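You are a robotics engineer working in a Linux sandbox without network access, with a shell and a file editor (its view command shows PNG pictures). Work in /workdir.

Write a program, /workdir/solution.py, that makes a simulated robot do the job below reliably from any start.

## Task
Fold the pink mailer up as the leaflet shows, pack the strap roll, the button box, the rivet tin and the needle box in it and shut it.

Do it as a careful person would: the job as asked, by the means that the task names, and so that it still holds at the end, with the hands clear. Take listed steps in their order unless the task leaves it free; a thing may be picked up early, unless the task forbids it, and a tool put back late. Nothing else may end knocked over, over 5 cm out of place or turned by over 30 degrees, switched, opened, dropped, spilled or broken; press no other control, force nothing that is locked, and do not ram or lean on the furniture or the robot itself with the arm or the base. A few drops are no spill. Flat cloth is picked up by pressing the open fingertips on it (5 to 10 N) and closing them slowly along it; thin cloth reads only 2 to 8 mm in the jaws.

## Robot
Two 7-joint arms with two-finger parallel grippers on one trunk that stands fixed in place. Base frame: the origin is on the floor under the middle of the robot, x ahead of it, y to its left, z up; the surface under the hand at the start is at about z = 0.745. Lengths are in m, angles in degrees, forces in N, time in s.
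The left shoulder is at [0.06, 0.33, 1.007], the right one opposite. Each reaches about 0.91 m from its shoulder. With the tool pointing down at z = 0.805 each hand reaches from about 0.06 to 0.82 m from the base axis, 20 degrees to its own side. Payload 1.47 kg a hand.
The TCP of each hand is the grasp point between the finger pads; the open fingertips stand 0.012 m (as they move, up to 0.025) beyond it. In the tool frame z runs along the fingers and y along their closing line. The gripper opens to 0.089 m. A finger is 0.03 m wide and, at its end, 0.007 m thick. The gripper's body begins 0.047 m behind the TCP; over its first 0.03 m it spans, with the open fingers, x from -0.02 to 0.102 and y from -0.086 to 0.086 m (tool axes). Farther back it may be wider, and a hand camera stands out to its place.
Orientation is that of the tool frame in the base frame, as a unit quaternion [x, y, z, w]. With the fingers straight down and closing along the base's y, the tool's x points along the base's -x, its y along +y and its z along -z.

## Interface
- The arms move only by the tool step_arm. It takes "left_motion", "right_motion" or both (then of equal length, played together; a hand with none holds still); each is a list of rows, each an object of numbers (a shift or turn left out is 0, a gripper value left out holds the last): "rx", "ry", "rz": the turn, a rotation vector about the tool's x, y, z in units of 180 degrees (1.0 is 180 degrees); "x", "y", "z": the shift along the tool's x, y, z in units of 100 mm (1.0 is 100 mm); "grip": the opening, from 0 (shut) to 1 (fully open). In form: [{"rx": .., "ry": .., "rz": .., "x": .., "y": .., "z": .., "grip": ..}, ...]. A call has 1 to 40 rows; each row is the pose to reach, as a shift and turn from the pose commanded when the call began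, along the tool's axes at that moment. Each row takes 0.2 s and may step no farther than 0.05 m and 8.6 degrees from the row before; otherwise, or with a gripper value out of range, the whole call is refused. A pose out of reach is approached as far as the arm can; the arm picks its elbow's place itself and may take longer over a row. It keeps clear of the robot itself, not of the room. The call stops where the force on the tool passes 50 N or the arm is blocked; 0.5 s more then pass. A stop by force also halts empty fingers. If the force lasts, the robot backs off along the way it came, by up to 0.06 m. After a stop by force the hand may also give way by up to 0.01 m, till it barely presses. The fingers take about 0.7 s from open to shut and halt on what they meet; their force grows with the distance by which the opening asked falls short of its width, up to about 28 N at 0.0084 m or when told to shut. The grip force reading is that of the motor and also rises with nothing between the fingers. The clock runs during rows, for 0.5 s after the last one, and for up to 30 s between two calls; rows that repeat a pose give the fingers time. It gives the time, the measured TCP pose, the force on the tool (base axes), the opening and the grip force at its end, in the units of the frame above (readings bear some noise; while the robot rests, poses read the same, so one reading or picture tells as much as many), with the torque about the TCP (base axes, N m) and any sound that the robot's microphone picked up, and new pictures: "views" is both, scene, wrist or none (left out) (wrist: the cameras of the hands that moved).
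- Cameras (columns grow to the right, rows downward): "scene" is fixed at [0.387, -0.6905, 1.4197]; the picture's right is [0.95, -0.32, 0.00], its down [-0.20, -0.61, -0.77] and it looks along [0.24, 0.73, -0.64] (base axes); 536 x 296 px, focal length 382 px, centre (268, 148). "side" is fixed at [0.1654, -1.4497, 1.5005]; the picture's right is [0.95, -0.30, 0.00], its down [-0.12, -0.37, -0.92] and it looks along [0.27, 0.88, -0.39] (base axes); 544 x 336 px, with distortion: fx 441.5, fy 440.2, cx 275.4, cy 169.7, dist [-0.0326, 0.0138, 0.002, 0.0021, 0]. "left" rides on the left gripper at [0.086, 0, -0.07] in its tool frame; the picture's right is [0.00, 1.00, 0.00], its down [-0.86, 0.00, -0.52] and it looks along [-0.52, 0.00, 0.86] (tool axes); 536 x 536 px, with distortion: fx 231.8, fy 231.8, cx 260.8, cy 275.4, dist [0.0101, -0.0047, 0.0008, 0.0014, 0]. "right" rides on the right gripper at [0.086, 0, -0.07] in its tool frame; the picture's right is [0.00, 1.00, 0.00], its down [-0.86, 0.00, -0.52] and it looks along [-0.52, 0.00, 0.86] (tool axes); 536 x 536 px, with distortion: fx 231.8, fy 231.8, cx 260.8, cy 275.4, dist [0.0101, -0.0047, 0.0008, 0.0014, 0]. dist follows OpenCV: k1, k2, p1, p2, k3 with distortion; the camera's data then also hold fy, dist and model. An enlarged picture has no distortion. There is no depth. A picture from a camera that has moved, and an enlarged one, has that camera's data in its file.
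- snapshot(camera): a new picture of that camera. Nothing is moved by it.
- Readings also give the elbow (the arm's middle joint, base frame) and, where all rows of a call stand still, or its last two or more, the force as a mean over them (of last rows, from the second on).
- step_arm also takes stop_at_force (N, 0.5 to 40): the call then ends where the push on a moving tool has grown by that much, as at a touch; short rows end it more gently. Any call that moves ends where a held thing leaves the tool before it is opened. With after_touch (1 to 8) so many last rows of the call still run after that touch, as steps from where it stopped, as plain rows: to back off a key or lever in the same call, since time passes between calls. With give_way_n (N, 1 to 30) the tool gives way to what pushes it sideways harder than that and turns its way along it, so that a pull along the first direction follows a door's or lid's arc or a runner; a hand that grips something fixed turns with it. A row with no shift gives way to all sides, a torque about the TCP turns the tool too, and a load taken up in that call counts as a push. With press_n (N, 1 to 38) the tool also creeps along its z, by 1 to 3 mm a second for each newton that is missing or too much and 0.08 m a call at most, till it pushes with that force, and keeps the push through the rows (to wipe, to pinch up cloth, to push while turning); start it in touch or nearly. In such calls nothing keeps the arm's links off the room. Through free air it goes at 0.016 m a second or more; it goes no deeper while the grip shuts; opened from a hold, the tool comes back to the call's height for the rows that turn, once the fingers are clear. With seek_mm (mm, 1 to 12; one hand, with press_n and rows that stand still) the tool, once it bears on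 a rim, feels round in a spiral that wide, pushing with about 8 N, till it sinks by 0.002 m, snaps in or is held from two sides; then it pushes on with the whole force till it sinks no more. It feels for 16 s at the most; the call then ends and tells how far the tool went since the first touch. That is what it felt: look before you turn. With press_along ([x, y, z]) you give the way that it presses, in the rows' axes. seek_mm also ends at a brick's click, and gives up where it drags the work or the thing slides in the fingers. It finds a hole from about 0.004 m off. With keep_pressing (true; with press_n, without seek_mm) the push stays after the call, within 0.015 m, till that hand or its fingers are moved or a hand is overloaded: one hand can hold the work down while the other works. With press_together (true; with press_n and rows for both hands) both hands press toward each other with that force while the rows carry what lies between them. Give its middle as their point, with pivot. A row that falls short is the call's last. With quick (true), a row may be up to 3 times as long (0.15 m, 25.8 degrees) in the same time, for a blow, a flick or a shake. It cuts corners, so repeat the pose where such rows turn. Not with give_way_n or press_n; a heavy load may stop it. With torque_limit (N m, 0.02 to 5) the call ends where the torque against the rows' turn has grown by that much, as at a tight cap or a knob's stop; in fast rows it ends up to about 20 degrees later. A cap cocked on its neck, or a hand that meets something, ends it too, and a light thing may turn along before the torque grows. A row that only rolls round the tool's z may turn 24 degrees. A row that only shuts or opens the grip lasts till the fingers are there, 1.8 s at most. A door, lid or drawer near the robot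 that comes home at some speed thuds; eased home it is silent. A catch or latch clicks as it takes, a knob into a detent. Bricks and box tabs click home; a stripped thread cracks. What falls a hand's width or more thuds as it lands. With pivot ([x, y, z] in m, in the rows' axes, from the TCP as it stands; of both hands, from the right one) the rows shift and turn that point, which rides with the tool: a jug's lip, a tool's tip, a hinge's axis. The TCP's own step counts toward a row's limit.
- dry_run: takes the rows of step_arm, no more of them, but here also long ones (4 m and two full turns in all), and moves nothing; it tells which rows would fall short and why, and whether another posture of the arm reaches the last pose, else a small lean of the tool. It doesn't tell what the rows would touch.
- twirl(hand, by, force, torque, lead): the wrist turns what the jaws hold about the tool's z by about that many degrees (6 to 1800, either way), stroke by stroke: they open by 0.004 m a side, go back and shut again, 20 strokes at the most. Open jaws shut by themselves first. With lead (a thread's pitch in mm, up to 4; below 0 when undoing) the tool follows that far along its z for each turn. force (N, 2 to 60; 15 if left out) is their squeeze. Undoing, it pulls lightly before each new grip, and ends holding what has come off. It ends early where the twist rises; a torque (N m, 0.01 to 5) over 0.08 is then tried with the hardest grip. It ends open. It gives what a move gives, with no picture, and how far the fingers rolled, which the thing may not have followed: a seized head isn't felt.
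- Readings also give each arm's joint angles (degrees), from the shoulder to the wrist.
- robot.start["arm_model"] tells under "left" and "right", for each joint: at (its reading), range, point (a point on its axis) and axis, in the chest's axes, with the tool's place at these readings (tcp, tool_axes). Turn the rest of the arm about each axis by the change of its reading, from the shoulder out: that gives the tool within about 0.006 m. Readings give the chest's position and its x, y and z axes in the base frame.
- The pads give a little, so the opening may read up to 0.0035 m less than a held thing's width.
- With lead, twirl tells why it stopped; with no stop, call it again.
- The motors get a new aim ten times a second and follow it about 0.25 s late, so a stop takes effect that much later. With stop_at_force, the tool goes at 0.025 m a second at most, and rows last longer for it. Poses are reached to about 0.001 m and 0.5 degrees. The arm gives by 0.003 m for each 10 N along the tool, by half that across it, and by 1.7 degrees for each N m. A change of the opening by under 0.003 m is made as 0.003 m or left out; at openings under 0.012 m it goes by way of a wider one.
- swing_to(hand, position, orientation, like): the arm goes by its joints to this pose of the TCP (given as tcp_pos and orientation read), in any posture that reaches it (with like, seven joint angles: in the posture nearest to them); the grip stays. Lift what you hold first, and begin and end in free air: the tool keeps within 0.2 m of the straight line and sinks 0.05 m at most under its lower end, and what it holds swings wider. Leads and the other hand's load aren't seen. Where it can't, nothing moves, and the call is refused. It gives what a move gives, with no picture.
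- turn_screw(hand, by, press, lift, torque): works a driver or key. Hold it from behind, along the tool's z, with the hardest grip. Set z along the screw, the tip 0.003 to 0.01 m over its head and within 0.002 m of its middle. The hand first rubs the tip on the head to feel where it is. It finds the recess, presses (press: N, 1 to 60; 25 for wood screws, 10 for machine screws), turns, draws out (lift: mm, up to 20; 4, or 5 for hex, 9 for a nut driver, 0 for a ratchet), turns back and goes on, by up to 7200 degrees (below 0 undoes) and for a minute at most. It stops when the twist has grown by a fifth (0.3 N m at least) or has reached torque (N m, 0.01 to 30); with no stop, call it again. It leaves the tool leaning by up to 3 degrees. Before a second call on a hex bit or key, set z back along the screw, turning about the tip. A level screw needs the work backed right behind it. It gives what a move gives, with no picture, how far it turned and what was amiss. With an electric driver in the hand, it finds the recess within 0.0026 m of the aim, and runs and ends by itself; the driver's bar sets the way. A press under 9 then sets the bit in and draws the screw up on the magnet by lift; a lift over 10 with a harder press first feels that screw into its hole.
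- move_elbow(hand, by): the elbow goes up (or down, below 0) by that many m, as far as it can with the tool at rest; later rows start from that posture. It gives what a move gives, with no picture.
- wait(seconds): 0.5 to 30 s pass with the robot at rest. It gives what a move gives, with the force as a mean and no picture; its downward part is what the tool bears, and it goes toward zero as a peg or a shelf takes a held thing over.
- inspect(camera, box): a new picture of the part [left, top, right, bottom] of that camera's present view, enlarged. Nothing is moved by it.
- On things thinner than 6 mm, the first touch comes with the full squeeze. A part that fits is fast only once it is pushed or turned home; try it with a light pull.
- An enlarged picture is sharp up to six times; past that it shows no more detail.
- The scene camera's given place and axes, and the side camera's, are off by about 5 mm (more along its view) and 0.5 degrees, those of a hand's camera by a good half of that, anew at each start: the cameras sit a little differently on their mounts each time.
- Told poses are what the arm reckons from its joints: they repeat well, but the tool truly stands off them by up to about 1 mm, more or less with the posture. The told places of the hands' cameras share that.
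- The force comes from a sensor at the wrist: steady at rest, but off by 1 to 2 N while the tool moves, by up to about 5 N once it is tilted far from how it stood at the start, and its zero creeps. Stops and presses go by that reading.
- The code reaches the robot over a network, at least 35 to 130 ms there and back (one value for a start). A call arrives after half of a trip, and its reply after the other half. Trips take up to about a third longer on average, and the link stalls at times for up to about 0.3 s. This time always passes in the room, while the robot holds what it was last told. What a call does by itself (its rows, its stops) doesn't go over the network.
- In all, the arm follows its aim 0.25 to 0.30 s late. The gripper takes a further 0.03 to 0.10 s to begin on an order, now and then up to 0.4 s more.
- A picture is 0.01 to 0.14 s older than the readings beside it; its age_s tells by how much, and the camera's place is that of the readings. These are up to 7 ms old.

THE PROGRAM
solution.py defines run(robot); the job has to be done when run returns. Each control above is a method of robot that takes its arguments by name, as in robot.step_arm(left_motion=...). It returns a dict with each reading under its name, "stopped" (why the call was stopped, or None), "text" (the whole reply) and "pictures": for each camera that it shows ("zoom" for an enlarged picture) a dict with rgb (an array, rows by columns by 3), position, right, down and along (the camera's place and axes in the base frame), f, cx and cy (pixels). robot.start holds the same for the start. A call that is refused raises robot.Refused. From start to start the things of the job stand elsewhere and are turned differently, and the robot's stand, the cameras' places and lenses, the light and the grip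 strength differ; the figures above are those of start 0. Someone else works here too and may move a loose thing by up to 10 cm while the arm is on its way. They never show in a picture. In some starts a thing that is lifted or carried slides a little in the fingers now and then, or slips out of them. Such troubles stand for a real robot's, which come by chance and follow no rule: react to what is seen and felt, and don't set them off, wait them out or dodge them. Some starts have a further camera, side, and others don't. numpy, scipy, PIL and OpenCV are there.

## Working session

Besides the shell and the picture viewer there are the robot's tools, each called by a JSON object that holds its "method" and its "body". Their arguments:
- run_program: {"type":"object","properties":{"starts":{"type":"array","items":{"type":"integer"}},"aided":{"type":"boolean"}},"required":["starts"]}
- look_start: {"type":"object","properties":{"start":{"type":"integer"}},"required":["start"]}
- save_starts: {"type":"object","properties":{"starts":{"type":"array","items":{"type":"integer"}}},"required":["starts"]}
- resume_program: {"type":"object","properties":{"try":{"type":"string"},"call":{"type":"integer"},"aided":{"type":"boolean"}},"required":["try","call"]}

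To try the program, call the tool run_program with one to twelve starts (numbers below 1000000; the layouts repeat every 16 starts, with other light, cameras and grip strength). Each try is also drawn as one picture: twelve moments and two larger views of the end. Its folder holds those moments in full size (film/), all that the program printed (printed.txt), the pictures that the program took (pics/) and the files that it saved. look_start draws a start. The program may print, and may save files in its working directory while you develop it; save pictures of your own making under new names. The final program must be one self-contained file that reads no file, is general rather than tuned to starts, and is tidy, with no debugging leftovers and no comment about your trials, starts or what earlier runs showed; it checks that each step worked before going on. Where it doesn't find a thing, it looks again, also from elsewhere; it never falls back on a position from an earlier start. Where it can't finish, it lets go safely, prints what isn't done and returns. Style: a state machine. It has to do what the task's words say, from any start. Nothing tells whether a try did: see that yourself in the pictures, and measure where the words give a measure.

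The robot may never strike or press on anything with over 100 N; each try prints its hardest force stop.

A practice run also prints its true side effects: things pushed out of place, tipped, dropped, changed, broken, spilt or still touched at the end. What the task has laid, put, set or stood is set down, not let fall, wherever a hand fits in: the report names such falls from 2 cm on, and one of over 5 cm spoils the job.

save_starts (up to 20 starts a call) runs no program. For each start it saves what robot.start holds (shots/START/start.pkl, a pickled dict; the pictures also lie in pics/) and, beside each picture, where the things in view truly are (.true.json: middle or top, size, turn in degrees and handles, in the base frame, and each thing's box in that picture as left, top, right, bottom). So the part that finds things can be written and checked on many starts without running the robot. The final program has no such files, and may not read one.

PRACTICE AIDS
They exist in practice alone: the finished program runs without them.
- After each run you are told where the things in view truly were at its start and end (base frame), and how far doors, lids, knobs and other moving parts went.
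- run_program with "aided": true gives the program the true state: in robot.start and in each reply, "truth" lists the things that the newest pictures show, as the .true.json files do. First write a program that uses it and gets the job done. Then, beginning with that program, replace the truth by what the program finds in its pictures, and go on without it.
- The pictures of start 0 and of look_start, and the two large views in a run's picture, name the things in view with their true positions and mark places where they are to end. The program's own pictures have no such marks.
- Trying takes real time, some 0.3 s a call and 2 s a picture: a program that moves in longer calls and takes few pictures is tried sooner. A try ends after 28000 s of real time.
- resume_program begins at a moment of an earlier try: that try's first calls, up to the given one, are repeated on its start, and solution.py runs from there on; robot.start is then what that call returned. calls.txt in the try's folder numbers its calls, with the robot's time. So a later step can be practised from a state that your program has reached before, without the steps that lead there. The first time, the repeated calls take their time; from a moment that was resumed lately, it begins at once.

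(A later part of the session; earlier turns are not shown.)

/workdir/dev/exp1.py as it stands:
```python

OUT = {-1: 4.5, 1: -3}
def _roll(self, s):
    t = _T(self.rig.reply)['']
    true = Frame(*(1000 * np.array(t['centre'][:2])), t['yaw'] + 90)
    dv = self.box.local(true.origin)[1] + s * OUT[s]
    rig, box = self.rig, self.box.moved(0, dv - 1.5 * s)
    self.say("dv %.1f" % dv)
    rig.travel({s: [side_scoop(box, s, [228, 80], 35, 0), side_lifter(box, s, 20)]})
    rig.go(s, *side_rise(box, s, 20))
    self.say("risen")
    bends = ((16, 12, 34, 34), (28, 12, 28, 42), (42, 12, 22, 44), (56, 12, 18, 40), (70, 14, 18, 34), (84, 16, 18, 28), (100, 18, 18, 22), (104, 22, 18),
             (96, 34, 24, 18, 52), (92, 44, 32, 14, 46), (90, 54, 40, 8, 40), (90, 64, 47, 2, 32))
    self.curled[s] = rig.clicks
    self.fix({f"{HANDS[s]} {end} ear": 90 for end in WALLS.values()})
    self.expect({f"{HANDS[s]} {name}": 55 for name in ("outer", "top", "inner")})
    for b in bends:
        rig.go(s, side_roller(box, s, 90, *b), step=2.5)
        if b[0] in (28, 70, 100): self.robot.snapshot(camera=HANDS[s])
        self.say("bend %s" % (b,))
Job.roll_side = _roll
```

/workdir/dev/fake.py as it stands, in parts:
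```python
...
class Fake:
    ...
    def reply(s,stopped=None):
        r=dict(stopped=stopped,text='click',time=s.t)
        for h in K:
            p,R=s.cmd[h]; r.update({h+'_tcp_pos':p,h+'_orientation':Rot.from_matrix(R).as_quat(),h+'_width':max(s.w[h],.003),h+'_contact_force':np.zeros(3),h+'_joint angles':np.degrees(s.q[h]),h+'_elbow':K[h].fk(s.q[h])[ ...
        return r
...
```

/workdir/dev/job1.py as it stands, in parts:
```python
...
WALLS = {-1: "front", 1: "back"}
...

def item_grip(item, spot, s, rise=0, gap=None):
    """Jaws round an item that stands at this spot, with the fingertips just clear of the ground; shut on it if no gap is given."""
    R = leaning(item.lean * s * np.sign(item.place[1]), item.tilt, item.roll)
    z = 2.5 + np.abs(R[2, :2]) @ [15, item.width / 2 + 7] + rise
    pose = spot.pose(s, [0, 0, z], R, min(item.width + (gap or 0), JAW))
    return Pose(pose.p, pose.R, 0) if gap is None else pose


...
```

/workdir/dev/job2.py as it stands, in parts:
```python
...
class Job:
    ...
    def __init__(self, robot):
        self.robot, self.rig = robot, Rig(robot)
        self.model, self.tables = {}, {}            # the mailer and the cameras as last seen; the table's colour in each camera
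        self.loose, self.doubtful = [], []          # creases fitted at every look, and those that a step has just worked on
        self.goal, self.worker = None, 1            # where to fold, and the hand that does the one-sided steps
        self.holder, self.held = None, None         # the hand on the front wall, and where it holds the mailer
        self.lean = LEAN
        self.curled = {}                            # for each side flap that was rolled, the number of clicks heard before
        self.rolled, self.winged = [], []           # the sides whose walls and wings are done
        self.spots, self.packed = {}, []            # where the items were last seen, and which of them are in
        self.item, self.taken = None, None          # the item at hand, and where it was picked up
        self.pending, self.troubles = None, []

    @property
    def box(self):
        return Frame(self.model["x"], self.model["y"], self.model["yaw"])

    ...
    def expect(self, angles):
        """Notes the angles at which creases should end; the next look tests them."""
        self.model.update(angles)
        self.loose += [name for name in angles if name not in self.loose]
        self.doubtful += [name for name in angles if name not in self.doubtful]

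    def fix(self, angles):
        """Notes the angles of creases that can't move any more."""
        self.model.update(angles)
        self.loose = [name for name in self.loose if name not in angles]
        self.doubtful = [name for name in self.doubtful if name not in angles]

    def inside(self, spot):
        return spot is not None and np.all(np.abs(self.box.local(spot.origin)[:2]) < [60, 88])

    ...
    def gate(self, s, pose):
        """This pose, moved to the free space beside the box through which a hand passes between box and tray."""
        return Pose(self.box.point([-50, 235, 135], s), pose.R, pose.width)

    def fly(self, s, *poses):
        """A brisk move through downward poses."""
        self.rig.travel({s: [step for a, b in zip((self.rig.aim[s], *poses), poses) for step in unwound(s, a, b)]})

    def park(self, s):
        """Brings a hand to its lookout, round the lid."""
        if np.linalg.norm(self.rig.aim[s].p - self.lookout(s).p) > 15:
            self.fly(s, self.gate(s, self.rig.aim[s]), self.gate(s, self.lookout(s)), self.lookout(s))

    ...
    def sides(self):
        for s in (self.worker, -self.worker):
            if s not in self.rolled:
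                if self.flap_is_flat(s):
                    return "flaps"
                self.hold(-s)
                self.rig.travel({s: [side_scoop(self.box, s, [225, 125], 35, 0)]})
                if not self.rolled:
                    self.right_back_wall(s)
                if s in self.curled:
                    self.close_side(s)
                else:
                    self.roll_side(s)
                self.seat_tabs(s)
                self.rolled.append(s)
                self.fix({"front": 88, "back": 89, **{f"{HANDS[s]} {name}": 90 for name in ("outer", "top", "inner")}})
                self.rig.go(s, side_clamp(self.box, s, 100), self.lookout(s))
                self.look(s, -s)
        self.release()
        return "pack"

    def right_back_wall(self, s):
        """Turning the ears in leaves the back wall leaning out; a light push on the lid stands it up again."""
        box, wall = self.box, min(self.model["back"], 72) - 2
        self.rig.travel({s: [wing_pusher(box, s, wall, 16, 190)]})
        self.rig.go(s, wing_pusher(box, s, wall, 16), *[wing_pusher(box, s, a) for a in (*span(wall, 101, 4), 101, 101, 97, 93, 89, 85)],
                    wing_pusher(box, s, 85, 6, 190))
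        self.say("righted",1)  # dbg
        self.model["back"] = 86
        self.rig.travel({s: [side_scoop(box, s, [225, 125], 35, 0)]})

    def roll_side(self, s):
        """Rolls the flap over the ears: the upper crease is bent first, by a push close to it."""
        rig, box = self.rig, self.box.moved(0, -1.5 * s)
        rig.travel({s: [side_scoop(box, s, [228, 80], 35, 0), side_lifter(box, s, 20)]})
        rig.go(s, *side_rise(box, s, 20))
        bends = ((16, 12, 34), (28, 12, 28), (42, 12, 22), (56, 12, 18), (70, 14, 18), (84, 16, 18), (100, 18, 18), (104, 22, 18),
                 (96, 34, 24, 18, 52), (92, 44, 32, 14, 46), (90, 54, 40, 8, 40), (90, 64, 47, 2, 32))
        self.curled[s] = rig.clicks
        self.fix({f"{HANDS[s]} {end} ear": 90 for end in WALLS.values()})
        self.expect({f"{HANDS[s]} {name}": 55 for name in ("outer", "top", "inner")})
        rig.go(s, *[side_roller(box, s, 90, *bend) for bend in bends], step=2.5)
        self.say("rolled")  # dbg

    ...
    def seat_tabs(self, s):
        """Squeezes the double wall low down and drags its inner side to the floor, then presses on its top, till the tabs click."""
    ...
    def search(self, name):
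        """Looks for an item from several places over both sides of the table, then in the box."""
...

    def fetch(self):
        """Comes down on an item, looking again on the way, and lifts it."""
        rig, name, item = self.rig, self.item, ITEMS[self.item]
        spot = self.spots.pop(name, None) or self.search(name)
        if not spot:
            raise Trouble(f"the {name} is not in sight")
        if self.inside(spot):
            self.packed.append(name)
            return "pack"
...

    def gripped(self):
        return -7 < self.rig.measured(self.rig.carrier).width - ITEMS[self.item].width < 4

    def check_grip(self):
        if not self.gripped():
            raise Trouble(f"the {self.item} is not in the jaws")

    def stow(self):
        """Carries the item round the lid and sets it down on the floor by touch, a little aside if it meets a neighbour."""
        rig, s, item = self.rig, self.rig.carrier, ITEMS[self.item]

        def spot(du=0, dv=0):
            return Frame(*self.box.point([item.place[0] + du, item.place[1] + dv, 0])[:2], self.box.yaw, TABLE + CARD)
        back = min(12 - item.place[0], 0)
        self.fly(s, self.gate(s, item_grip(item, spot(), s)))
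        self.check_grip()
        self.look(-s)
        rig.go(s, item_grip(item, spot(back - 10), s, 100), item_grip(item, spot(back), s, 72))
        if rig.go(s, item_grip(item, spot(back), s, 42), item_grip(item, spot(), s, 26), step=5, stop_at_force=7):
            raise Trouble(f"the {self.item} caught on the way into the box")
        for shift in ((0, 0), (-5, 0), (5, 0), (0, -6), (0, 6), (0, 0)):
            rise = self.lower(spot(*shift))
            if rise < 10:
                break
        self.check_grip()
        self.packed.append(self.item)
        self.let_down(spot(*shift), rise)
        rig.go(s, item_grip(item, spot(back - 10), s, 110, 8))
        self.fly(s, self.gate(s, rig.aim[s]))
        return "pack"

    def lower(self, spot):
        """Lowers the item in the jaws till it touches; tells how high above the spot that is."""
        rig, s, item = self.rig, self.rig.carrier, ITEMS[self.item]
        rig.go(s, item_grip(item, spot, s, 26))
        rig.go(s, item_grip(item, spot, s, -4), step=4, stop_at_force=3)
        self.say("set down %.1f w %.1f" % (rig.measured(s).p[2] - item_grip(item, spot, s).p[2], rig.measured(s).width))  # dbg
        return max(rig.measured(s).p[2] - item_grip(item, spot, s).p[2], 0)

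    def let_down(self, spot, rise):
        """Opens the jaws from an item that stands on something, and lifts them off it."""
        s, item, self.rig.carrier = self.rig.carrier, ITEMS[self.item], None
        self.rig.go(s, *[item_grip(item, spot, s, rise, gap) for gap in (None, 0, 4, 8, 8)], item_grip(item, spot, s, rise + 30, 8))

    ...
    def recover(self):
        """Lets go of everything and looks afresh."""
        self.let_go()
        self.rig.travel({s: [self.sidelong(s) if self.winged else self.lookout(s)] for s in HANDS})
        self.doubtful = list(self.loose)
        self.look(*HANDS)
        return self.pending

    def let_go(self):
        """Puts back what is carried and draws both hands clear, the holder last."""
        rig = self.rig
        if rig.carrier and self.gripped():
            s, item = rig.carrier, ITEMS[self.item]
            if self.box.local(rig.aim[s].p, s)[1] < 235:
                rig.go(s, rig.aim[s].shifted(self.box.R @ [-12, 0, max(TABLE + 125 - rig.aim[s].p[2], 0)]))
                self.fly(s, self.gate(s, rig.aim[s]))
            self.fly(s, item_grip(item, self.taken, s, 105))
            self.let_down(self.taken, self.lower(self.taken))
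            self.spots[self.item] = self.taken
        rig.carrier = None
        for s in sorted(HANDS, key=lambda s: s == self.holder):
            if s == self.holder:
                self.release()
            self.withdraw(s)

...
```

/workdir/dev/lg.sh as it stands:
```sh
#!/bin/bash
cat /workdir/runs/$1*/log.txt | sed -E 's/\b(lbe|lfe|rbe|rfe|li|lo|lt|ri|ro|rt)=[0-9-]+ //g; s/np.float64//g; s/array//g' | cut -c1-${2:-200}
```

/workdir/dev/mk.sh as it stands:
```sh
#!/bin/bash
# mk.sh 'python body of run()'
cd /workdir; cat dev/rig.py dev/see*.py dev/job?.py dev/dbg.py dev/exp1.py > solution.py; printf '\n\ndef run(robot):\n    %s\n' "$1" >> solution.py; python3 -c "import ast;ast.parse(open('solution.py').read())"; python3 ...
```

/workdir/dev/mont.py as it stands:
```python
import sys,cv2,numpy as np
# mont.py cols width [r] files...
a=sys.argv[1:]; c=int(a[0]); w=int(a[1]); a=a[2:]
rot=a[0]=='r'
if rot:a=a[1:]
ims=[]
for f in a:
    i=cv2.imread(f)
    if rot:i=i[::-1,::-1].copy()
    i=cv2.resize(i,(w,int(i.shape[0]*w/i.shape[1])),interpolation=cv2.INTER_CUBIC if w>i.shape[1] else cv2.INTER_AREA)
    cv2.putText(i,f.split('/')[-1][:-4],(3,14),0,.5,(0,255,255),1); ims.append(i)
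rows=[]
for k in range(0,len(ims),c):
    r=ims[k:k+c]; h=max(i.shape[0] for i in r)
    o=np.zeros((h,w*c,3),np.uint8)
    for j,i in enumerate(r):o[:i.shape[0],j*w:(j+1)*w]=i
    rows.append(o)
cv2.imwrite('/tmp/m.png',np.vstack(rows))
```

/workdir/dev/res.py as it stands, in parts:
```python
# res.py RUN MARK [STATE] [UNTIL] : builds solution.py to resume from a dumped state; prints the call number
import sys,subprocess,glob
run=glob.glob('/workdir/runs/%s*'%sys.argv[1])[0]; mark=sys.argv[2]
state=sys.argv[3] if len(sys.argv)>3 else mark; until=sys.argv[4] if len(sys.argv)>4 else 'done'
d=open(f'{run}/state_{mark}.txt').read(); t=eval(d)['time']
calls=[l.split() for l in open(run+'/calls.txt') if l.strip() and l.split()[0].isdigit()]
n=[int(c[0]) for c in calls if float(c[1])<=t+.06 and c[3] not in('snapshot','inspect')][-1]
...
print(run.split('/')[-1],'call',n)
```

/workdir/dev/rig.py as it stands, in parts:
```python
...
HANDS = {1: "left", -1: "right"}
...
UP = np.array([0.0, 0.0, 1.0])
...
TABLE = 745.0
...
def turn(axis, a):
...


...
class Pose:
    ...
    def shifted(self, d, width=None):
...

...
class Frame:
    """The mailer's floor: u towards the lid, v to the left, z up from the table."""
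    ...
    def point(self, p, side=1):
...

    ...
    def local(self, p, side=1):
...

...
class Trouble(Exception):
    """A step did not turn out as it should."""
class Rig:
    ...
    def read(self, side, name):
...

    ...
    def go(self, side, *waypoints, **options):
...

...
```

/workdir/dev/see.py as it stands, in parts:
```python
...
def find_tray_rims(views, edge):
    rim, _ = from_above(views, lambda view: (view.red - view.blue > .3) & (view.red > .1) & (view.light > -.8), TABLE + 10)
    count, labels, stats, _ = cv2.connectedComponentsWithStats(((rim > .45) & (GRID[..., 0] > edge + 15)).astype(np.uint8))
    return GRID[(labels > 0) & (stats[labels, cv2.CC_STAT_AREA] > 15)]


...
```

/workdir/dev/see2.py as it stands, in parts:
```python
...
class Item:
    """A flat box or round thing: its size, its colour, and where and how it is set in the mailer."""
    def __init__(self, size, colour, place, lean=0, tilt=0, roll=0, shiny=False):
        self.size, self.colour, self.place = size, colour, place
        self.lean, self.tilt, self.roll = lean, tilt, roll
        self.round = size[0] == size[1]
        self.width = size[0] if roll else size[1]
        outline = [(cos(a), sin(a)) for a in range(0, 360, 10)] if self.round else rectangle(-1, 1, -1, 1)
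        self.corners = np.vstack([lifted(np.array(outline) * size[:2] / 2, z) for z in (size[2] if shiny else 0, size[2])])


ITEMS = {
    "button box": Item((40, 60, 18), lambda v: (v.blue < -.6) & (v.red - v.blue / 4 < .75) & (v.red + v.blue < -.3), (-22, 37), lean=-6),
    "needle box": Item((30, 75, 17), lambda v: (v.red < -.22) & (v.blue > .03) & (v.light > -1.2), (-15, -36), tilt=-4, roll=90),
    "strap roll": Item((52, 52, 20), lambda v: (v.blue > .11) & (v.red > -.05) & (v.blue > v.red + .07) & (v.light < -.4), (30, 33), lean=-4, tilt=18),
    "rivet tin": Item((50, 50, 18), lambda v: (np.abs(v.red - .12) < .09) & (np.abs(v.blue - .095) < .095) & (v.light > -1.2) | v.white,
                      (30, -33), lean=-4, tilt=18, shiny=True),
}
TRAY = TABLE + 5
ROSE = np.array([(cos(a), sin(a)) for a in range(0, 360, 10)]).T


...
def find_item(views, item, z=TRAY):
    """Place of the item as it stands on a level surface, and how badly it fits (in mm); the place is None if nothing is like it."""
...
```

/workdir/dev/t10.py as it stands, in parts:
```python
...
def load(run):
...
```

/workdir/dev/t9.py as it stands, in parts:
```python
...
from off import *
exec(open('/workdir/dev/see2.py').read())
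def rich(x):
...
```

```bash
cd /workdir; python3 - <<'EOF'
import re
p='dev/job2.py'; s=open(p).read()
s=s.replace('''        bends = ((16, 12, 34), (28, 12, 28), (42, 12, 22), (56, 12, 18), (70, 14, 18), (84, 16, 18), (100, 18, 18), (104, 22, 18),
                 (96, 34, 24, 18, 52), (92, 44, 32, 14, 46), (90, 54, 40, 8, 40), (90, 64, 47, 2, 32))
        self.curled[s] = rig.clicks
        self.fix({f"{HANDS[s]} {end} ear": 90 for end in WALLS.values()})
        self.expect({f"{HANDS[s]} {name}": 55 for name in ("outer", "top", "inner")})
''','''        bends = ((16, 12, 34, 34), (28, 12, 28, 42), (42, 12, 22, 44), (56, 12, 18, 42), (70, 14, 18, 37), (84, 16, 18, 31), (100, 18, 18, 25),
                 (104, 22, 18, 21), (96, 34, 24, 18), (92, 44, 32, 14, 46), (90, 54, 40, 8, 40), (90, 64, 47, 2, 32))
        self.curled[s] = rig.clicks
        self.fix({f"{HANDS[s]} {end} ear": 90 for end in WALLS.values()})
''')
s=s.replace('''"""Rolls the flap over the ears: the upper crease is bent first, by a push close to it."""''','''"""Rolls the flap over the ears: the upper crease is bent first, by a push close to it and along the finger, whose tip would fold."""''')
s=s.replace('''                    self.roll_side(s)
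                self.seat_tabs(s)
''','''                    self.roll_side(s)
                self.expect({f"{HANDS[s]} {name}": 55 for name in ("outer", "top", "inner")})
                self.seat_tabs(s)
''')
s=s.replace('''min(self.model["back"], 72) - 2''','''np.clip(self.model["back"], 64, 72) - 2''')
s=s.replace('''        self.doubtful = list(self.loose)
''','')
open(p,'w').write(s)
EOF
: > dev/exp1.py
python3 - <<'EOF'
import json,glob,numpy as np
for d in sorted(glob.glob('/workdir/shots/*'),key=lambda d:int(d.split('/')[-1]))[:16]:
    T={}
    for f in glob.glob(d+'/**/*.true.json',recursive=True):
        j=json.load(open(f)); j=j if isinstance(j,list) else j.get('things',j)
        for t in j: T[t['name']]=t
    out=[]
    for n,t in T.items():
        if 'mailer' in n: continue
        out.append('%s %s %s y%.0f'%(n,np.round(1000*np.array(t.get('centre',t.get('top')))[:2]).astype(int),np.round(1000*np.array(t['size'])).astype(int) if 'tray' in n else '',t['yaw']))
    print(d.split('/')[-1],' | '.join(sorted(out)))
EOF
ls runs/071_start127/pics | grep right.png | tail -12
```

```text
0 button box [565 408]  y-99 | needle box [ 563 -274]  y-93 | rivet tin [ 653 -275]  y-88 | strap roll [654 399]  y-93
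1 button box [412 365]  y-99 | needle box [ 418 -350]  y-73 | notions tray [ 461 -335] [135 200  11] y-70 | rivet tin [ 503 -320]  y-67 | strap roll [502 355]  y-93
2 button box [452 384]  y-88 | needle box [ 466 -335]  y-75 | rivet tin [ 551 -307]  y-69 | strap roll [542 392]  y-82 | trim tray [497 388] [135 200  11] y-85
3 button box [463 264]  y-77 | needle box [ 464 -421]  y-80 | rivet tin [ 552 -401]  y-74 | strap roll [550 288]  y-72 | trim tray [507 276] [135 200  11] y-74
4 button box [573 298]  y-96 | needle box [ 573 -400]  y-71 | notions tray [ 615 -383] [135 200  11] y-68 | rivet tin [ 657 -366]  y-65 | strap roll [663 293]  y-91
5 button box [569 390]  y-113 | needle box [ 546 -328]  y-104 | notions tray [ 590 -337] [135 200  11] y-101 | rivet tin [ 634 -345]  y-98 | strap roll [653 358]  y-108
6 button box [554 195]  y-100 | needle box [ 555 -466]  y-119 | rivet tin [ 635 -505]  y-113 | strap roll [643 185]  y-94 | trim tray [598 190] [135 200  11] y-97
7 button box [515 322]  y-102 | needle box [ 516 -351]  y-89 | rivet tin [ 606 -345]  y-84 | strap roll [604 308]  y-96 | trim tray [560 315] [135 200  11] y-99
8 button box [459 308]  y-75 | needle box [ 474 -355]  y-83 | notions tray [ 518 -348] [135 200  11] y-80 | rivet tin [ 562 -340]  y-78 | strap roll [545 335]  y-70
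9 button box [525 363]  y-88 | needle box [ 507 -325]  y-99 | rivet tin [ 596 -335]  y-94 | strap roll [614 369]  y-83
10 button box [421 345]  y-97 | needle box [ 406 -312]  y-97 | notions tray [ 450 -316] [135 200  11] y-95 | rivet tin [ 495 -320]  y-92 | strap roll [510 338]  y-92
11 button box [451 232]  y-93 | needle box [ 478 -497]  y-82 | rivet tin [ 566 -480]  y-77 | strap roll [541 231]  y-88
12 button box [451 422]  y-88 | needle box [ 463 -287]  y-80 | notions tray [ 507 -277] [135 200  11] y-77 | rivet tin [ 551 -266]  y-74 | strap roll [541 429]  y-83
13 button box [508 286]  y-104 | needle box [ 515 -422]  y-82 | rivet tin [ 603 -405]  y-77 | strap roll [596 268]  y-99 | trim tray [552 277] [135 200  11] y-102
14 button box [550 400]  y-87 | needle box [ 549 -275]  y-109 | rivet tin [ 636 -301]  y-104 | strap roll [640 409]  y-82 | trim tray [595 405] [135 200  11] y-85
15 button box [591 404]  y-116 | needle box [ 568 -335]  y-94 | rivet tin [ 658 -337]  y-89 | strap roll [673 367]  y-111
282_right.png
286_right.png
297_right.png
302_right.png
306_right.png
309_right.png
313_right.png
324_right.png
329_right.png
333_right.png
335_right.png
339_right.png
```

```bash
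cd /workdir; python3 dev/mont.py 3 500 runs/071_start127/pics/{282,286,302,306,329,333}_right.png; grep -c . runs/071_start127/calls.txt
```

```text
309
```

View /tmp/m.png

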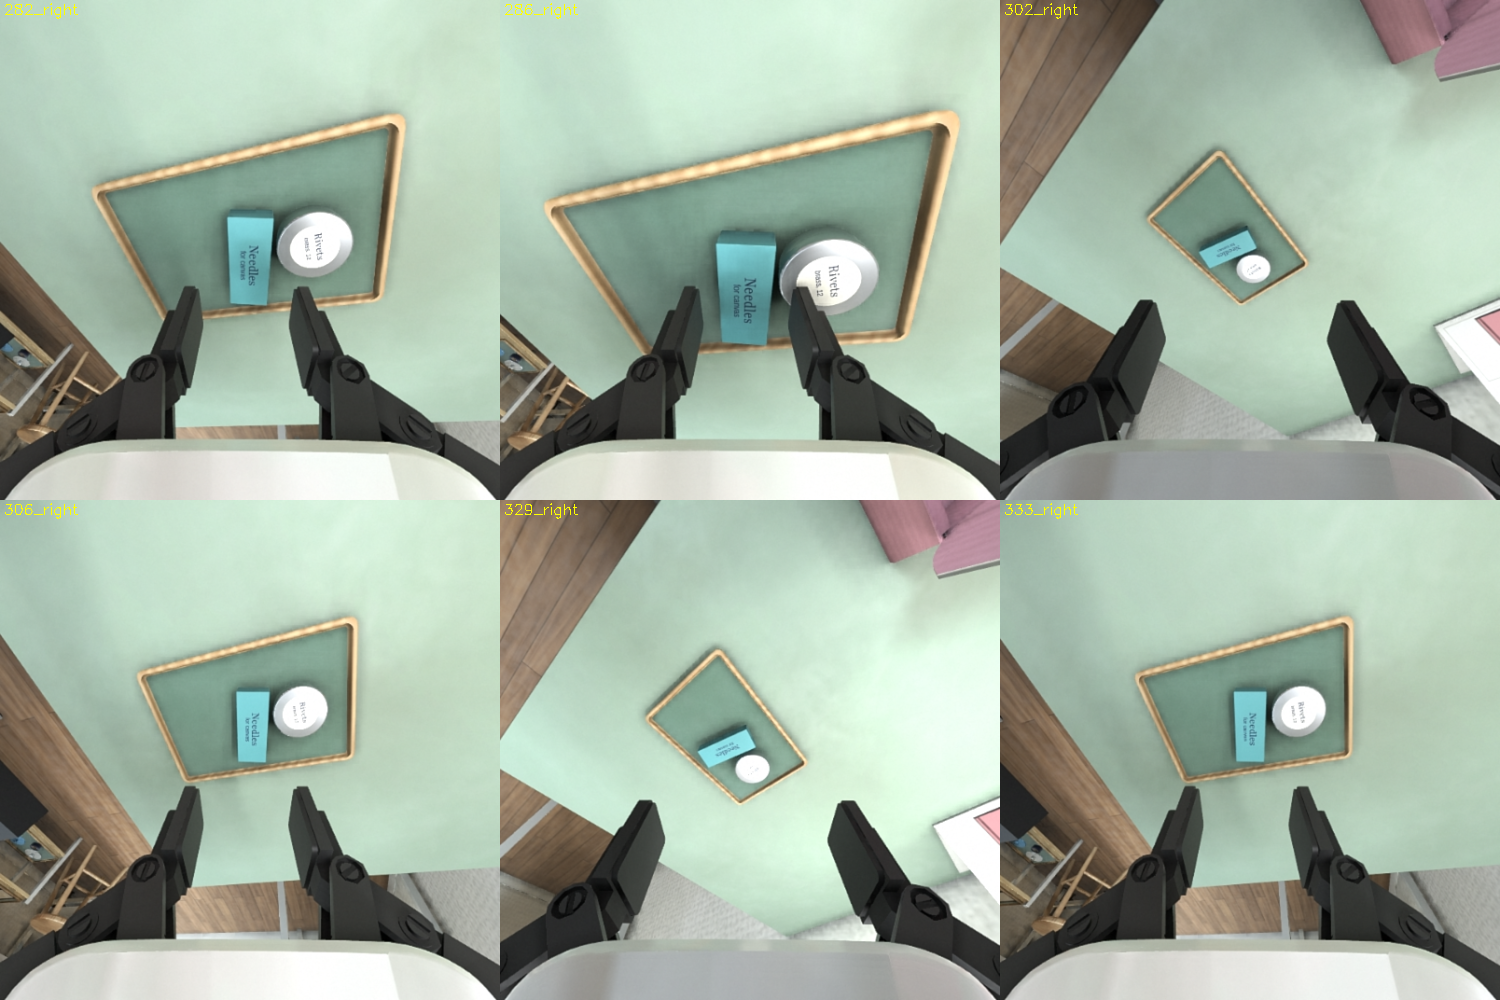

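```bash
cd /workdir; cp dev/job2.py dev/old/job2_071.py; cp dev/job1.py dev/old/job1_071.py; cp dev/see2.py dev/old/see2_071.py; python3 - <<'EOF'
p='dev/job2.py'; s=open(p).read()
a=s.index('    def fetch(self):'); b=s.index('    def gripped(self):')
s=s[:a]+'''    def nearer(self, spot):
        return 1 if self.box.local(spot.origin)[1] > 0 else -1

    def fetch(self):
        """Comes down over an item, looking again on the way till it lies still."""
        rig, name, item = self.rig, self.item, ITEMS[self.item]
        spot = self.spots.pop(name, None) or self.search(name)
        if not spot:
            raise Trouble(f"the {name} is not in sight")
        if self.inside(spot):
            self.packed.append(name)
            return "pack"
        s, tries = self.nearer(spot), self.troubles.count(("pack", name))
        self.park(-s)
        route = [self.gate(s, rig.aim[s])] if self.box.local(rig.aim[s].p, s)[1] < 230 else []
        for rise in (120, *[55] * 5):
            aimed = facing(item, spot, s, tries)
            self.fly(s, *route, item_grip(item, aimed, s, rise, GAP))
            view = self.view(s)
            spot, error = find_item([view], item)
            self.say("item %s %s e %.1f" % (name, spot and (spot.origin.round(1), round(spot.yaw)), error) + str([(t["centre"], round(t["tilt"])) for t in rig.reply.get("truth", []) if t["name"] == name]))  # dbg
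            if not spot:
                raise Trouble(f"the {name} is no longer where it was")
            self.note_others(view, 3 if rise == 120 else 2)
            moved = np.linalg.norm(spot.origin - aimed.origin)
            route = [rig.aim[s].shifted((120 - rise) * UP)] if moved > 25 else []
            if rise < 120 and moved < 5 and error < 3:
                break
        self.taken = Frame(*spot.origin[:2], aimed.yaw + (0 if item.round else (spot.yaw - aimed.yaw + 90) % 180 - 90), TRAY)
        crowded = not item.round and self.clearing().any()
        return "make_room" if crowded and self.cleared.count(name) < 3 else "lift"

    def note_others(self, view, tolerance):
        for name in self.spots:
            spot, error = find_item([view], ITEMS[name])
            if error < tolerance:
                self.spots[name] = spot

    def clearing(self):
        """The shift that would give both fingers room beside the item at hand; more is asked after each trouble with it."""
        item, needed = ITEMS[self.item], 2 + 6 * self.troubles.count(("pack", self.item))
        room, e = min((finger_room(item, self.taken, e, self.spots), e) for e in (1, -1))
        self.say("room %.1f" % room)  # dbg
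        return e * (room - needed - 8) * (self.taken.R @ item.across[1]) if room < needed else np.zeros(3)

    def make_room(self):
        """Takes a box by its other two sides and moves it off the neighbour that leaves no room for a finger."""
        rig, s, item = self.rig, self.nearer(self.taken), ITEMS[self.item].crosswise()
        spot = facing(item, self.taken, s)
        self.cleared.append(self.item)
        self.fly(s, item_grip(item, spot, s, 55, GAP))
        rise = self.close_on(s, item, spot)
        clear = self.spots[self.item] = Frame(*(spot.origin + self.clearing())[:2], spot.yaw, TRAY)
        rig.go(s, item_grip(item, spot, s, rise + 4), item_grip(item, clear, s, rise + 4), step=5)
        self.let_down(s, item, clear, rise)
        return "fetch"

    def close_on(self, s, item, spot):
        """Lowers the jaws round an item and shuts them; tells how much higher than usual a tray's rim keeps them."""
        rig, rise = self.rig, 0
        rig.go(s, item_grip(item, spot, s, 24, GAP))
        if rig.go(s, item_grip(item, spot, s, 0, GAP), step=5, stop_at_force=4):
            rise = max(rig.aim[s].p[2] - item_grip(item, spot, s, 0, GAP).p[2], 0) + 1.5
        self.say("close at %.1f" % rise)  # dbg
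        if rise > 8:
            raise Trouble(f"a finger came down on something beside the {self.item}")
        rig.go(s, *[item_grip(item, spot, s, rise, gap) for gap in (GAP, 7, 2, None, None)])
        return rise

    def lift(self):
        rig, s, item = self.rig, self.nearer(self.taken), ITEMS[self.item]
        self.close_on(s, item, self.taken)
        rig.carrier = s
        self.check_grip()
        rig.go(s, item_grip(item, self.taken, s, 105))
        self.check_grip()
        return "stow"

'''+s[b:]
s=s.replace('''        self.let_down(spot(*shift), rise)
''','''        self.let_down(s, item, spot(*shift), rise)
''')
s=s.replace('''    def let_down(self, spot, rise):
        """Opens the jaws from an item that stands on something, and lifts them off it."""
        s, item, self.rig.carrier = self.rig.carrier, ITEMS[self.item], None
''','''    def let_down(self, s, item, spot, rise):
        """Opens the jaws from an item that stands on something, and lifts them off it."""
        self.rig.carrier = None
''')
s=s.replace("self.let_down(self.taken, self.lower(self.taken))","self.let_down(s, item, self.taken, self.lower(self.taken))")
s=s.replace('''        self.item, self.taken = None, None          # the item at hand, and where it was picked up
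''','''        self.item, self.taken = None, None          # the item at hand, and where it was picked up
        self.cleared = []                           # an item's name for each time it was moved off a neighbour
''')
open(p,'w').write(s)

p='dev/see2.py'; s=open(p).read()
s=s.replace('''        self.width = size[0] if roll else size[1]
''','''        self.width = size[0] if roll else size[1]
        self.across = turn("z", roll).T             # rows: along a finger's width, along the closing line, up
''')
s=s.replace('''(size[2] if shiny else 0, size[2])])
''','''(size[2] if shiny else 0, size[2])])

    def crosswise(self):
        """The same box, to be taken by its other two sides."""
        return Item(self.size, self.colour, self.place, roll=90 - self.roll)
''')
s=s.replace('''TRAY = TABLE + 5
''','''TRAY = TABLE + 5
GAP = 15                                # by how much the jaws are wider than an item as they come down on it
''')
s+='''

def finger_room(item, spot, e, spots):
    """How far the open finger on one side of an item stays clear of the items at these other spots."""
    finger = np.array([(a, e * (item.width / 2 + b), 0) for a in range(-16, 17, 8) for b in (2, GAP / 2 + 10)]) @ item.across
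    outlines = [cv2.convexHull(at.point(ITEMS[name].corners)[:, :2].astype(np.float32)) for name, at in spots.items() if at]
    return min((-cv2.pointPolygonTest(outline, (x, y), True) for outline in outlines for x, y, _ in spot.point(finger)), default=99)
'''
open(p,'w').write(s)

p='dev/job1.py'; s=open(p).read()
s=s.replace('''def item_grip(item''','''def facing(item, spot, s, tries=0):
    """The spot, turned as far as the item's shape allows to suit the wrist; a round thing is taken another way at each try."""
    yaw = (40, 85, 20, 110)[tries % 4] if item.round else (s * spot.yaw + item.roll - 20) % 180 + 20 - item.roll
    return Frame(*spot.origin[:2], s * yaw, TRAY)


def item_grip(item''')
open(p,'w').write(s)
EOF
python3 dev/res.py 071_start127 fetch2 fetch wings
```

```text
071_start127 call 190
```

{"method": "resume_program", "body": {"try": "071_start127", "call": 190, "aided": true}}

```text
start 127: the program ran to its end; ended at 526 s after 107 calls; force stops 0; side effects: none; picture: runs/074_start127/film.png
truly, at the start (base frame, m): pink mailer middle [0.553, 0.03, 0.746], turned -82.0 degrees; strap roll middle [0.673, 0.368, 0.76], turned -111.0 degrees; pink mailer inside top [0.557, 0.031, 0.748], turned -82.0 degrees; button box middle [0.591, 0.404, 0.759], turned -116.0 degrees; rivet tin middle [0.658, -0.337, 0.759], turned -89.0 degrees; needle box middle [0.568, -0.335, 0.758], turned -94.0 degrees; pink mailer left front ear middle [0.444, 0.138, 0.746], turned to -0.0 degrees (shut 90.0, open 0.0); pink mailer left wall top middle [0.529, 0.193, 0.746], turned to 0.0 degrees (shut 90.0, open 0.0); pink mailer left inner wall middle [0.524, 0.227, 0.746], turned to 0.0 degrees (shut 90.0, open 0.0); pink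 mailer left outer wall middle [0.534, 0.159, 0.746], turned to 0.0 degrees (shut 90.0, open 0.0); pink mailer front wall middle [0.461, 0.017, 0.746], turned to 0.0 degrees (shut 90.0, open 0.0); pink mailer left back ear middle [0.626, 0.165, 0.746], turned to 0.0 degrees (shut 90.0, open 0.0); pink mailer back wall middle [0.645, 0.044, 0.746], turned to -0.0 degrees (shut 90.0, open 0.0); trim tray middle [0.632, 0.386, 0.75], turned -114.0 degrees; pink mailer right front ear middle [0.48, -0.104, 0.746], turned to -0.0 degrees (shut 90.0, open 0.0); pink mailer left lid wing middle [0.72, 0.166, 0.746], turned to 0.0 degrees (shut 90.0, open 0.0)
truly, at the end (base frame, m): pink mailer middle [0.503, 0.006, 0.746], turned -86.0 degrees; strap roll middle [0.532, 0.045, 0.758], turned -149.0 degrees; pink mailer inside top [0.507, 0.006, 0.748], turned -86.0 degrees; button box middle [0.48, 0.041, 0.757], turned 94.0 degrees; rivet tin middle [0.537, -0.024, 0.757], turned -43.0 degrees; needle box middle [0.49, -0.033, 0.756], turned -85.0 degrees; pink mailer right wall top middle [0.51, -0.089, 0.809], turned to 92.8 degrees (shut 90.0, open 0.0); pink mailer right lid wing middle [0.573, -0.1, 0.87], turned to 1.3 degrees (shut 90.0, open 0.0); pink mailer left wall top middle [0.496, 0.101, 0.809], turned to 92.8 degrees (shut 90.0, open 0.0); pink mailer left lid wing middle [0.557, 0.12, 0.87], turned to 0.1 degrees (shut 90.0, open 0.0); pink mailer right front ear middle [0.476, -0.092, 0.777], turned to 89.5 degrees (shut 90.0, open 0.0); pink mailer left front ear middle [0.462, 0.098, 0.777], turned to 89.5 degrees (shut 90.0, open 0.0); pink mailer right outer wall middle [0.51, -0.093, 0.778], turned to 89.6 degrees (shut 90.0, open 0.0); pink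 mailer left outer wall middle [0.496, 0.104, 0.778], turned to 89.6 degrees (shut 90.0, open 0.0); pink mailer right inner wall middle [0.51, -0.086, 0.778], turned to 86.6 degrees (shut 90.0, open 0.0); pink mailer left inner wall middle [0.496, 0.097, 0.778], turned to 86.5 degrees (shut 90.0, open 0.0)
truly, parts that move: pink mailer left front ear turns from 90 (shut) to 0 (open) degrees: -0 at the start, -0.1 to 165.7 on the way, 89.5 at the end; pink mailer left wall top turns from 90 (shut) to 0 (open) degrees: 0 at the start, 0 to 99.5 on the way, 92.8 at the end; pink mailer left inner wall turns from 90 (shut) to 0 (open) degrees: 0 at the start, 0 to 109.1 on the way, 86.5 at the end; pink mailer left outer wall turns from 90 (shut) to 0 (open) degrees: 0 at the start, 0 to 90.4 on the way, 89.6 at the end; pink mailer front wall turns from 90 (shut) to 0 (open) degrees: 0 at the start, 0 to 134 on the way, 89.2 at the end; pink mailer left back ear turns from 90 (shut) to 0 (open) degrees: 0 at the start, -10.8 to 156.3 on the way, 89.5 at the end; pink mailer back wall turns from 90 (shut) to 0 (open) degrees: -0 at the start, -0 to 146.1 on the way, 89.3 at the end; pink mailer right front ear turns from 90 (shut) to 0 (open) degrees: -0 at the start, -0 to 163.2 on the way, 89.5 at the end
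386 lift TROUBLE the item slipped out of the jaws
```

```bash
cd /workdir; bash dev/lg.sh 074_start127 170
```

```text
== fetch 370.4
377 item needle box (([ 569. , -334.7,  750. ]), -3) e 0.8[([0.568, -0.335, 0.758], 0)] | f=89 | 502 5 746 y4 t0 | L -0.2 -0.4 -0.5 R 0.2 -0.3 -0.1 
378 item needle box (([ 596.9, -345.3,  750. ]), -8) e 5.2[([0.596, -0.346, 0.758], 0)] | f=89 | 502 5 746 y4 t0 | L -0.2 -0.5 -0.6 R -0.1 -0.2 -0.2 
380 item needle box (([ 596.9, -345.4,  750. ]), -8) e 1.2[([0.596, -0.346, 0.758], 0)] | f=89 | 502 5 746 y4 t0 | L -0.3 -0.5 -0.7 R 0.0 -0.2 0.0 
380 room 2.5 | f=89 | 502 5 746 y4 t0 | L -0.3 -0.5 -0.7 R 0.0 -0.2 0.0 
== lift 380.0
383 close at 0.0 | f=89 | 502 5 746 y4 t0 | L -0.1 -0.2 -0.6 R 0.0 -0.2 -0.1 
386 TROUBLE the item slipped out of the jaws | f=89 | 502 5 746 y4 t0 | L -0.3 -0.3 -0.6 R -0.1 -0.1 -0.3 stopped in row 3 (right hand): the held thing left the tool; the
== recover 385.8
399 SEEN 502.2 5.5 y4.5  mis 0.01 | | 502 5 746 y4 t0 | L -0.3 -0.4 -0.5 R -0.1 -0.4 -0.2 
== pack 399.2
== fetch 399.2
412 item needle box (([ 618.4, -347.7,  750. ]), -4) e 1.1[([0.617, -0.348, 0.758], 0)] | f=89 | 502 5 746 y4 t0 | L -0.2 -0.3 -0.8 R 0.1 -0.2 -0.5 
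414 item needle box (([ 618.7, -347.4,  750. ]), -4) e 1.4[([0.617, -0.348, 0.758], 0)] | f=89 | 502 5 746 y4 t0 | L -0.4 -0.4 -0.6 R 0.4 -0.1 0.4 
414 room -17.6 | f=89 | 502 5 746 y4 t0 | L -0.4 -0.4 -0.6 R 0.4 -0.1 0.4 
== make_room 413.7
420 close at 4.0 | f=89 | 502 5 746 y4 t0 | L -0.3 -0.3 -0.4 R -0.2 0.1 0.3 
422 room -17.6 | f=89 | 502 5 746 y4 t0 | L -0.3 -0.2 -0.7 R 0.1 -0.3 -0.3 
== fetch 425.8
428 item needle box (([ 585.8, -345. ,  750. ]), -3) e 0.8[([0.585, -0.345, 0.758], 0)] | f=89 | 502 5 746 y4 t0 | L -0.3 -0.3 -0.8 R 0.2 -0.1 -0.3 
429 item needle box (([ 585.8, -344.2,  750. ]), -3) e 1.3[([0.585, -0.345, 0.758], 0)] | f=89 | 502 5 746 y4 t0 | L -0.3 -0.3 -0.6 R 0.0 -0.2 0.4 
429 room 14.5 | f=89 | 502 5 746 y4 t0 | L -0.3 -0.3 -0.6 R 0.0 -0.2 0.4 
== lift 428.7
431 close at 0.0 | f=89 | 502 5 746 y4 t0 | L -0.2 -0.4 -0.7 R 0.1 -0.2 -0.1 
== stow 434.6
436 SEEN 501.7 5.7 y4.7  mis 0.01 | | 502 5 746 y4 t0 | L -0.2 -0.3 -0.7 R 0.0 -0.2 -0.2 
444 set down 0.4 w 29.6 | b=89 f=89 | 503 6 746 y4 t0 | L -0.4 -0.2 -0.7 R 0.4 -0.2 0.5 
== pack 450.8
== fetch 450.8
458 item strap roll (([672.9, 367.7, 750. ]), 3) e 0.5[([0.673, 0.368, 0.76], 0)] | f=89 | 503 6 746 y4 t0 | L -0.6 0.1 -0.6 R 0.1 -0.3 0.0 
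460 item strap roll (([673. , 367.2, 750. ]), 11) e 0.8[([0.673, 0.368, 0.76], 0)] | f=89 | 503 6 746 y4 t0 | L -0.5 -0.2 -0.5 R 0.1 -0.3 -0.2 
== lift 460.0
464 close at 0.0 | f=89 | 503 6 746 y4 t0 | L -0.5 -0.1 -0.6 R 0.1 0.0 -0.1 
== stow 467.4
469 SEEN 505.7 6.5 y3.3  mis 0.00 | | 503 6 746 y4 t0 | L -0.1 -0.2 -0.6 R 0.0 -0.2 -0.2 
478 set down -0.4 w 52.0 | b=89 f=89 | 503 6 746 y4 t0 | L -0.6 0.4 -0.4 R 0.1 -0.4 -0.2 
== pack 484.6
== fetch 484.6
492 item rivet tin (([ 659.2, -335.9,  750. ]), 0) e 0.2[([0.658, -0.337, 0.759], 0)] | f=89 | 503 6 746 y4 t0 | L -0.7 -0.3 -0.8 R 0.5 -0.8 -0.4 
495 item rivet tin (([ 657.9, -335.1,  750. ]), 0) e 0.4[([0.658, -0.337, 0.759], 0)] | f=89 | 503 6 746 y4 t0 | L -0.7 -0.3 -0.9 R 0.6 0.0 -0.2 
== lift 494.6
497 close at 0.0 | f=89 | 503 6 746 y4 t0 | L -0.7 -0.1 -0.8 R 0.5 -0.6 -0.2 
== stow 500.9
503 SEEN 503.5 6.0 y5.0  mis 0.00 | | 503 6 746 y4 t0 | L -0.3 0.0 -0.8 R 0.7 -0.6 -0.8 
512 set down -0.2 w 49.1 | b=89 f=89 | 503 6 746 y4 t0 | L -0.8 -0.3 -0.8 R 0.2 -0.5 0.1 
== pack 517.4
== check_contents 517.4
526 in box button box [-18.6  36.6   3. ] 1.2[([-20.,  37.,  12.])] | | 503 6 746 y4 t0 | L -0.8 0.1 -0.6 R 0.1 -0.2 -0.2 
526 in box needle box [-15.  -37.9   3. ] 2.0[([-17., -38.,  11.])] | | 503 6 746 y4 t0 | L -0.8 0.1 -0.6 R 0.1 -0.2 -0.2 
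526 in box strap roll [32.6 36.3  3. ] 0.6[([32., 36., 13.])] | | 503 6 746 y4 t0 | L -0.8 0.1 -0.6 R 0.1 -0.2 -0.2 
526 in box rivet tin [ 25.4 -35.4   3. ] 4.4[([ 31., -33.,  12.])] | | 503 6 746 y4 t0 | L -0.8 0.1 -0.6 R 0.1 -0.2 -0.2 
526 SEEN 503.0 5.7 y4.5  mis 0.01 | | 503 6 746 y4 t0 | L -0.8 0.1 -0.6 R 0.1 -0.2 -0.2 
```

```bash
cd /workdir; cat > dev/final.sh <<'EOF'
#!/bin/bash
cd /workdir; cat dev/head.py dev/rig.py dev/see.py dev/see2.py dev/job1.py dev/job2.py | grep -v '# dbg$' > solution.py
python3 - <<'PY'
import ast,re,collections
src=open('/workdir/solution.py').read(); t=ast.parse(src)
defs=[n.name for n in ast.walk(t) if isinstance(n,(ast.FunctionDef,ast.ClassDef))]+[x.id for n in t.body if isinstance(n,ast.Assign) for g in n.targets for x in ast.walk(g) if isinstance(x,ast.Name)]+[a.asname or a.name for n in t.body if isinstance(n,(ast.Import,ast.ImportFrom)) for a in n.names]
print('lines',src.count('\n'),'longest',max(map(len,src.split('\n'))),'unused',[d for d in defs if len(re.findall(r'\b'+d+r'\b',src))<2 and d!='run'])
for f in ast.walk(t):
    if isinstance(f,ast.FunctionDef):
        st={x.id for x in ast.walk(f) if isinstance(x,ast.Name) and isinstance(x.ctx,ast.Store)}|{a.arg for a in f.args.args}; ld={x.id for x in ast.walk(f) if isinstance(x,ast.Name) and isinstance(x.ctx,ast.Load)}
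        if st-ld-{'_','self'}: print(f.name,st-ld)
print([l for l in src.split('\n') if re.search(r'say\(|seen\(|truth|dbg|open\(',l)])
exec(src,{})
PY
EOF
chmod +x dev/final.sh
cat > dev/head.py <<'EOF'
"""Folds the pink mailer, packs the four items in it and shuts it.

A model of the blank, with one angle for each crease, is fitted to the hand cameras' pictures before and after each step.
The steps are the states of a state machine (class Job); a step that fails is followed by a fresh look and another try.
"""
EOF
dev/final.sh; tail -12 solution.py
```

```text
lines 1495 longest 153 unused ['HALF_TURN']
find_tray_rims {'count', '_'}
[]
        print("Not done: " + "; ".join(f"packing the {unpacked}" if step == "pack" and unpacked else STEPS[step] for step in left) + ".")
        return "done"


def run(robot):
    job, state = Job(robot), "survey"
    while state != "done":
        try:
            state = getattr(job, state)()
        except (Trouble, robot.Refused) as trouble:
            print(f"{state}: {trouble}")
            state = job.setback(state)
```

```bash
cd /workdir; sed -i '/^HALF_TURN/d' dev/rig.py; sed -i 's/    count, labels, stats, _ = cv2/    _, labels, stats, _ = cv2/' dev/see.py; dev/final.sh; cp solution.py dev/old/final_a.py
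```

```text
lines 1494 longest 153 unused []
[]
```

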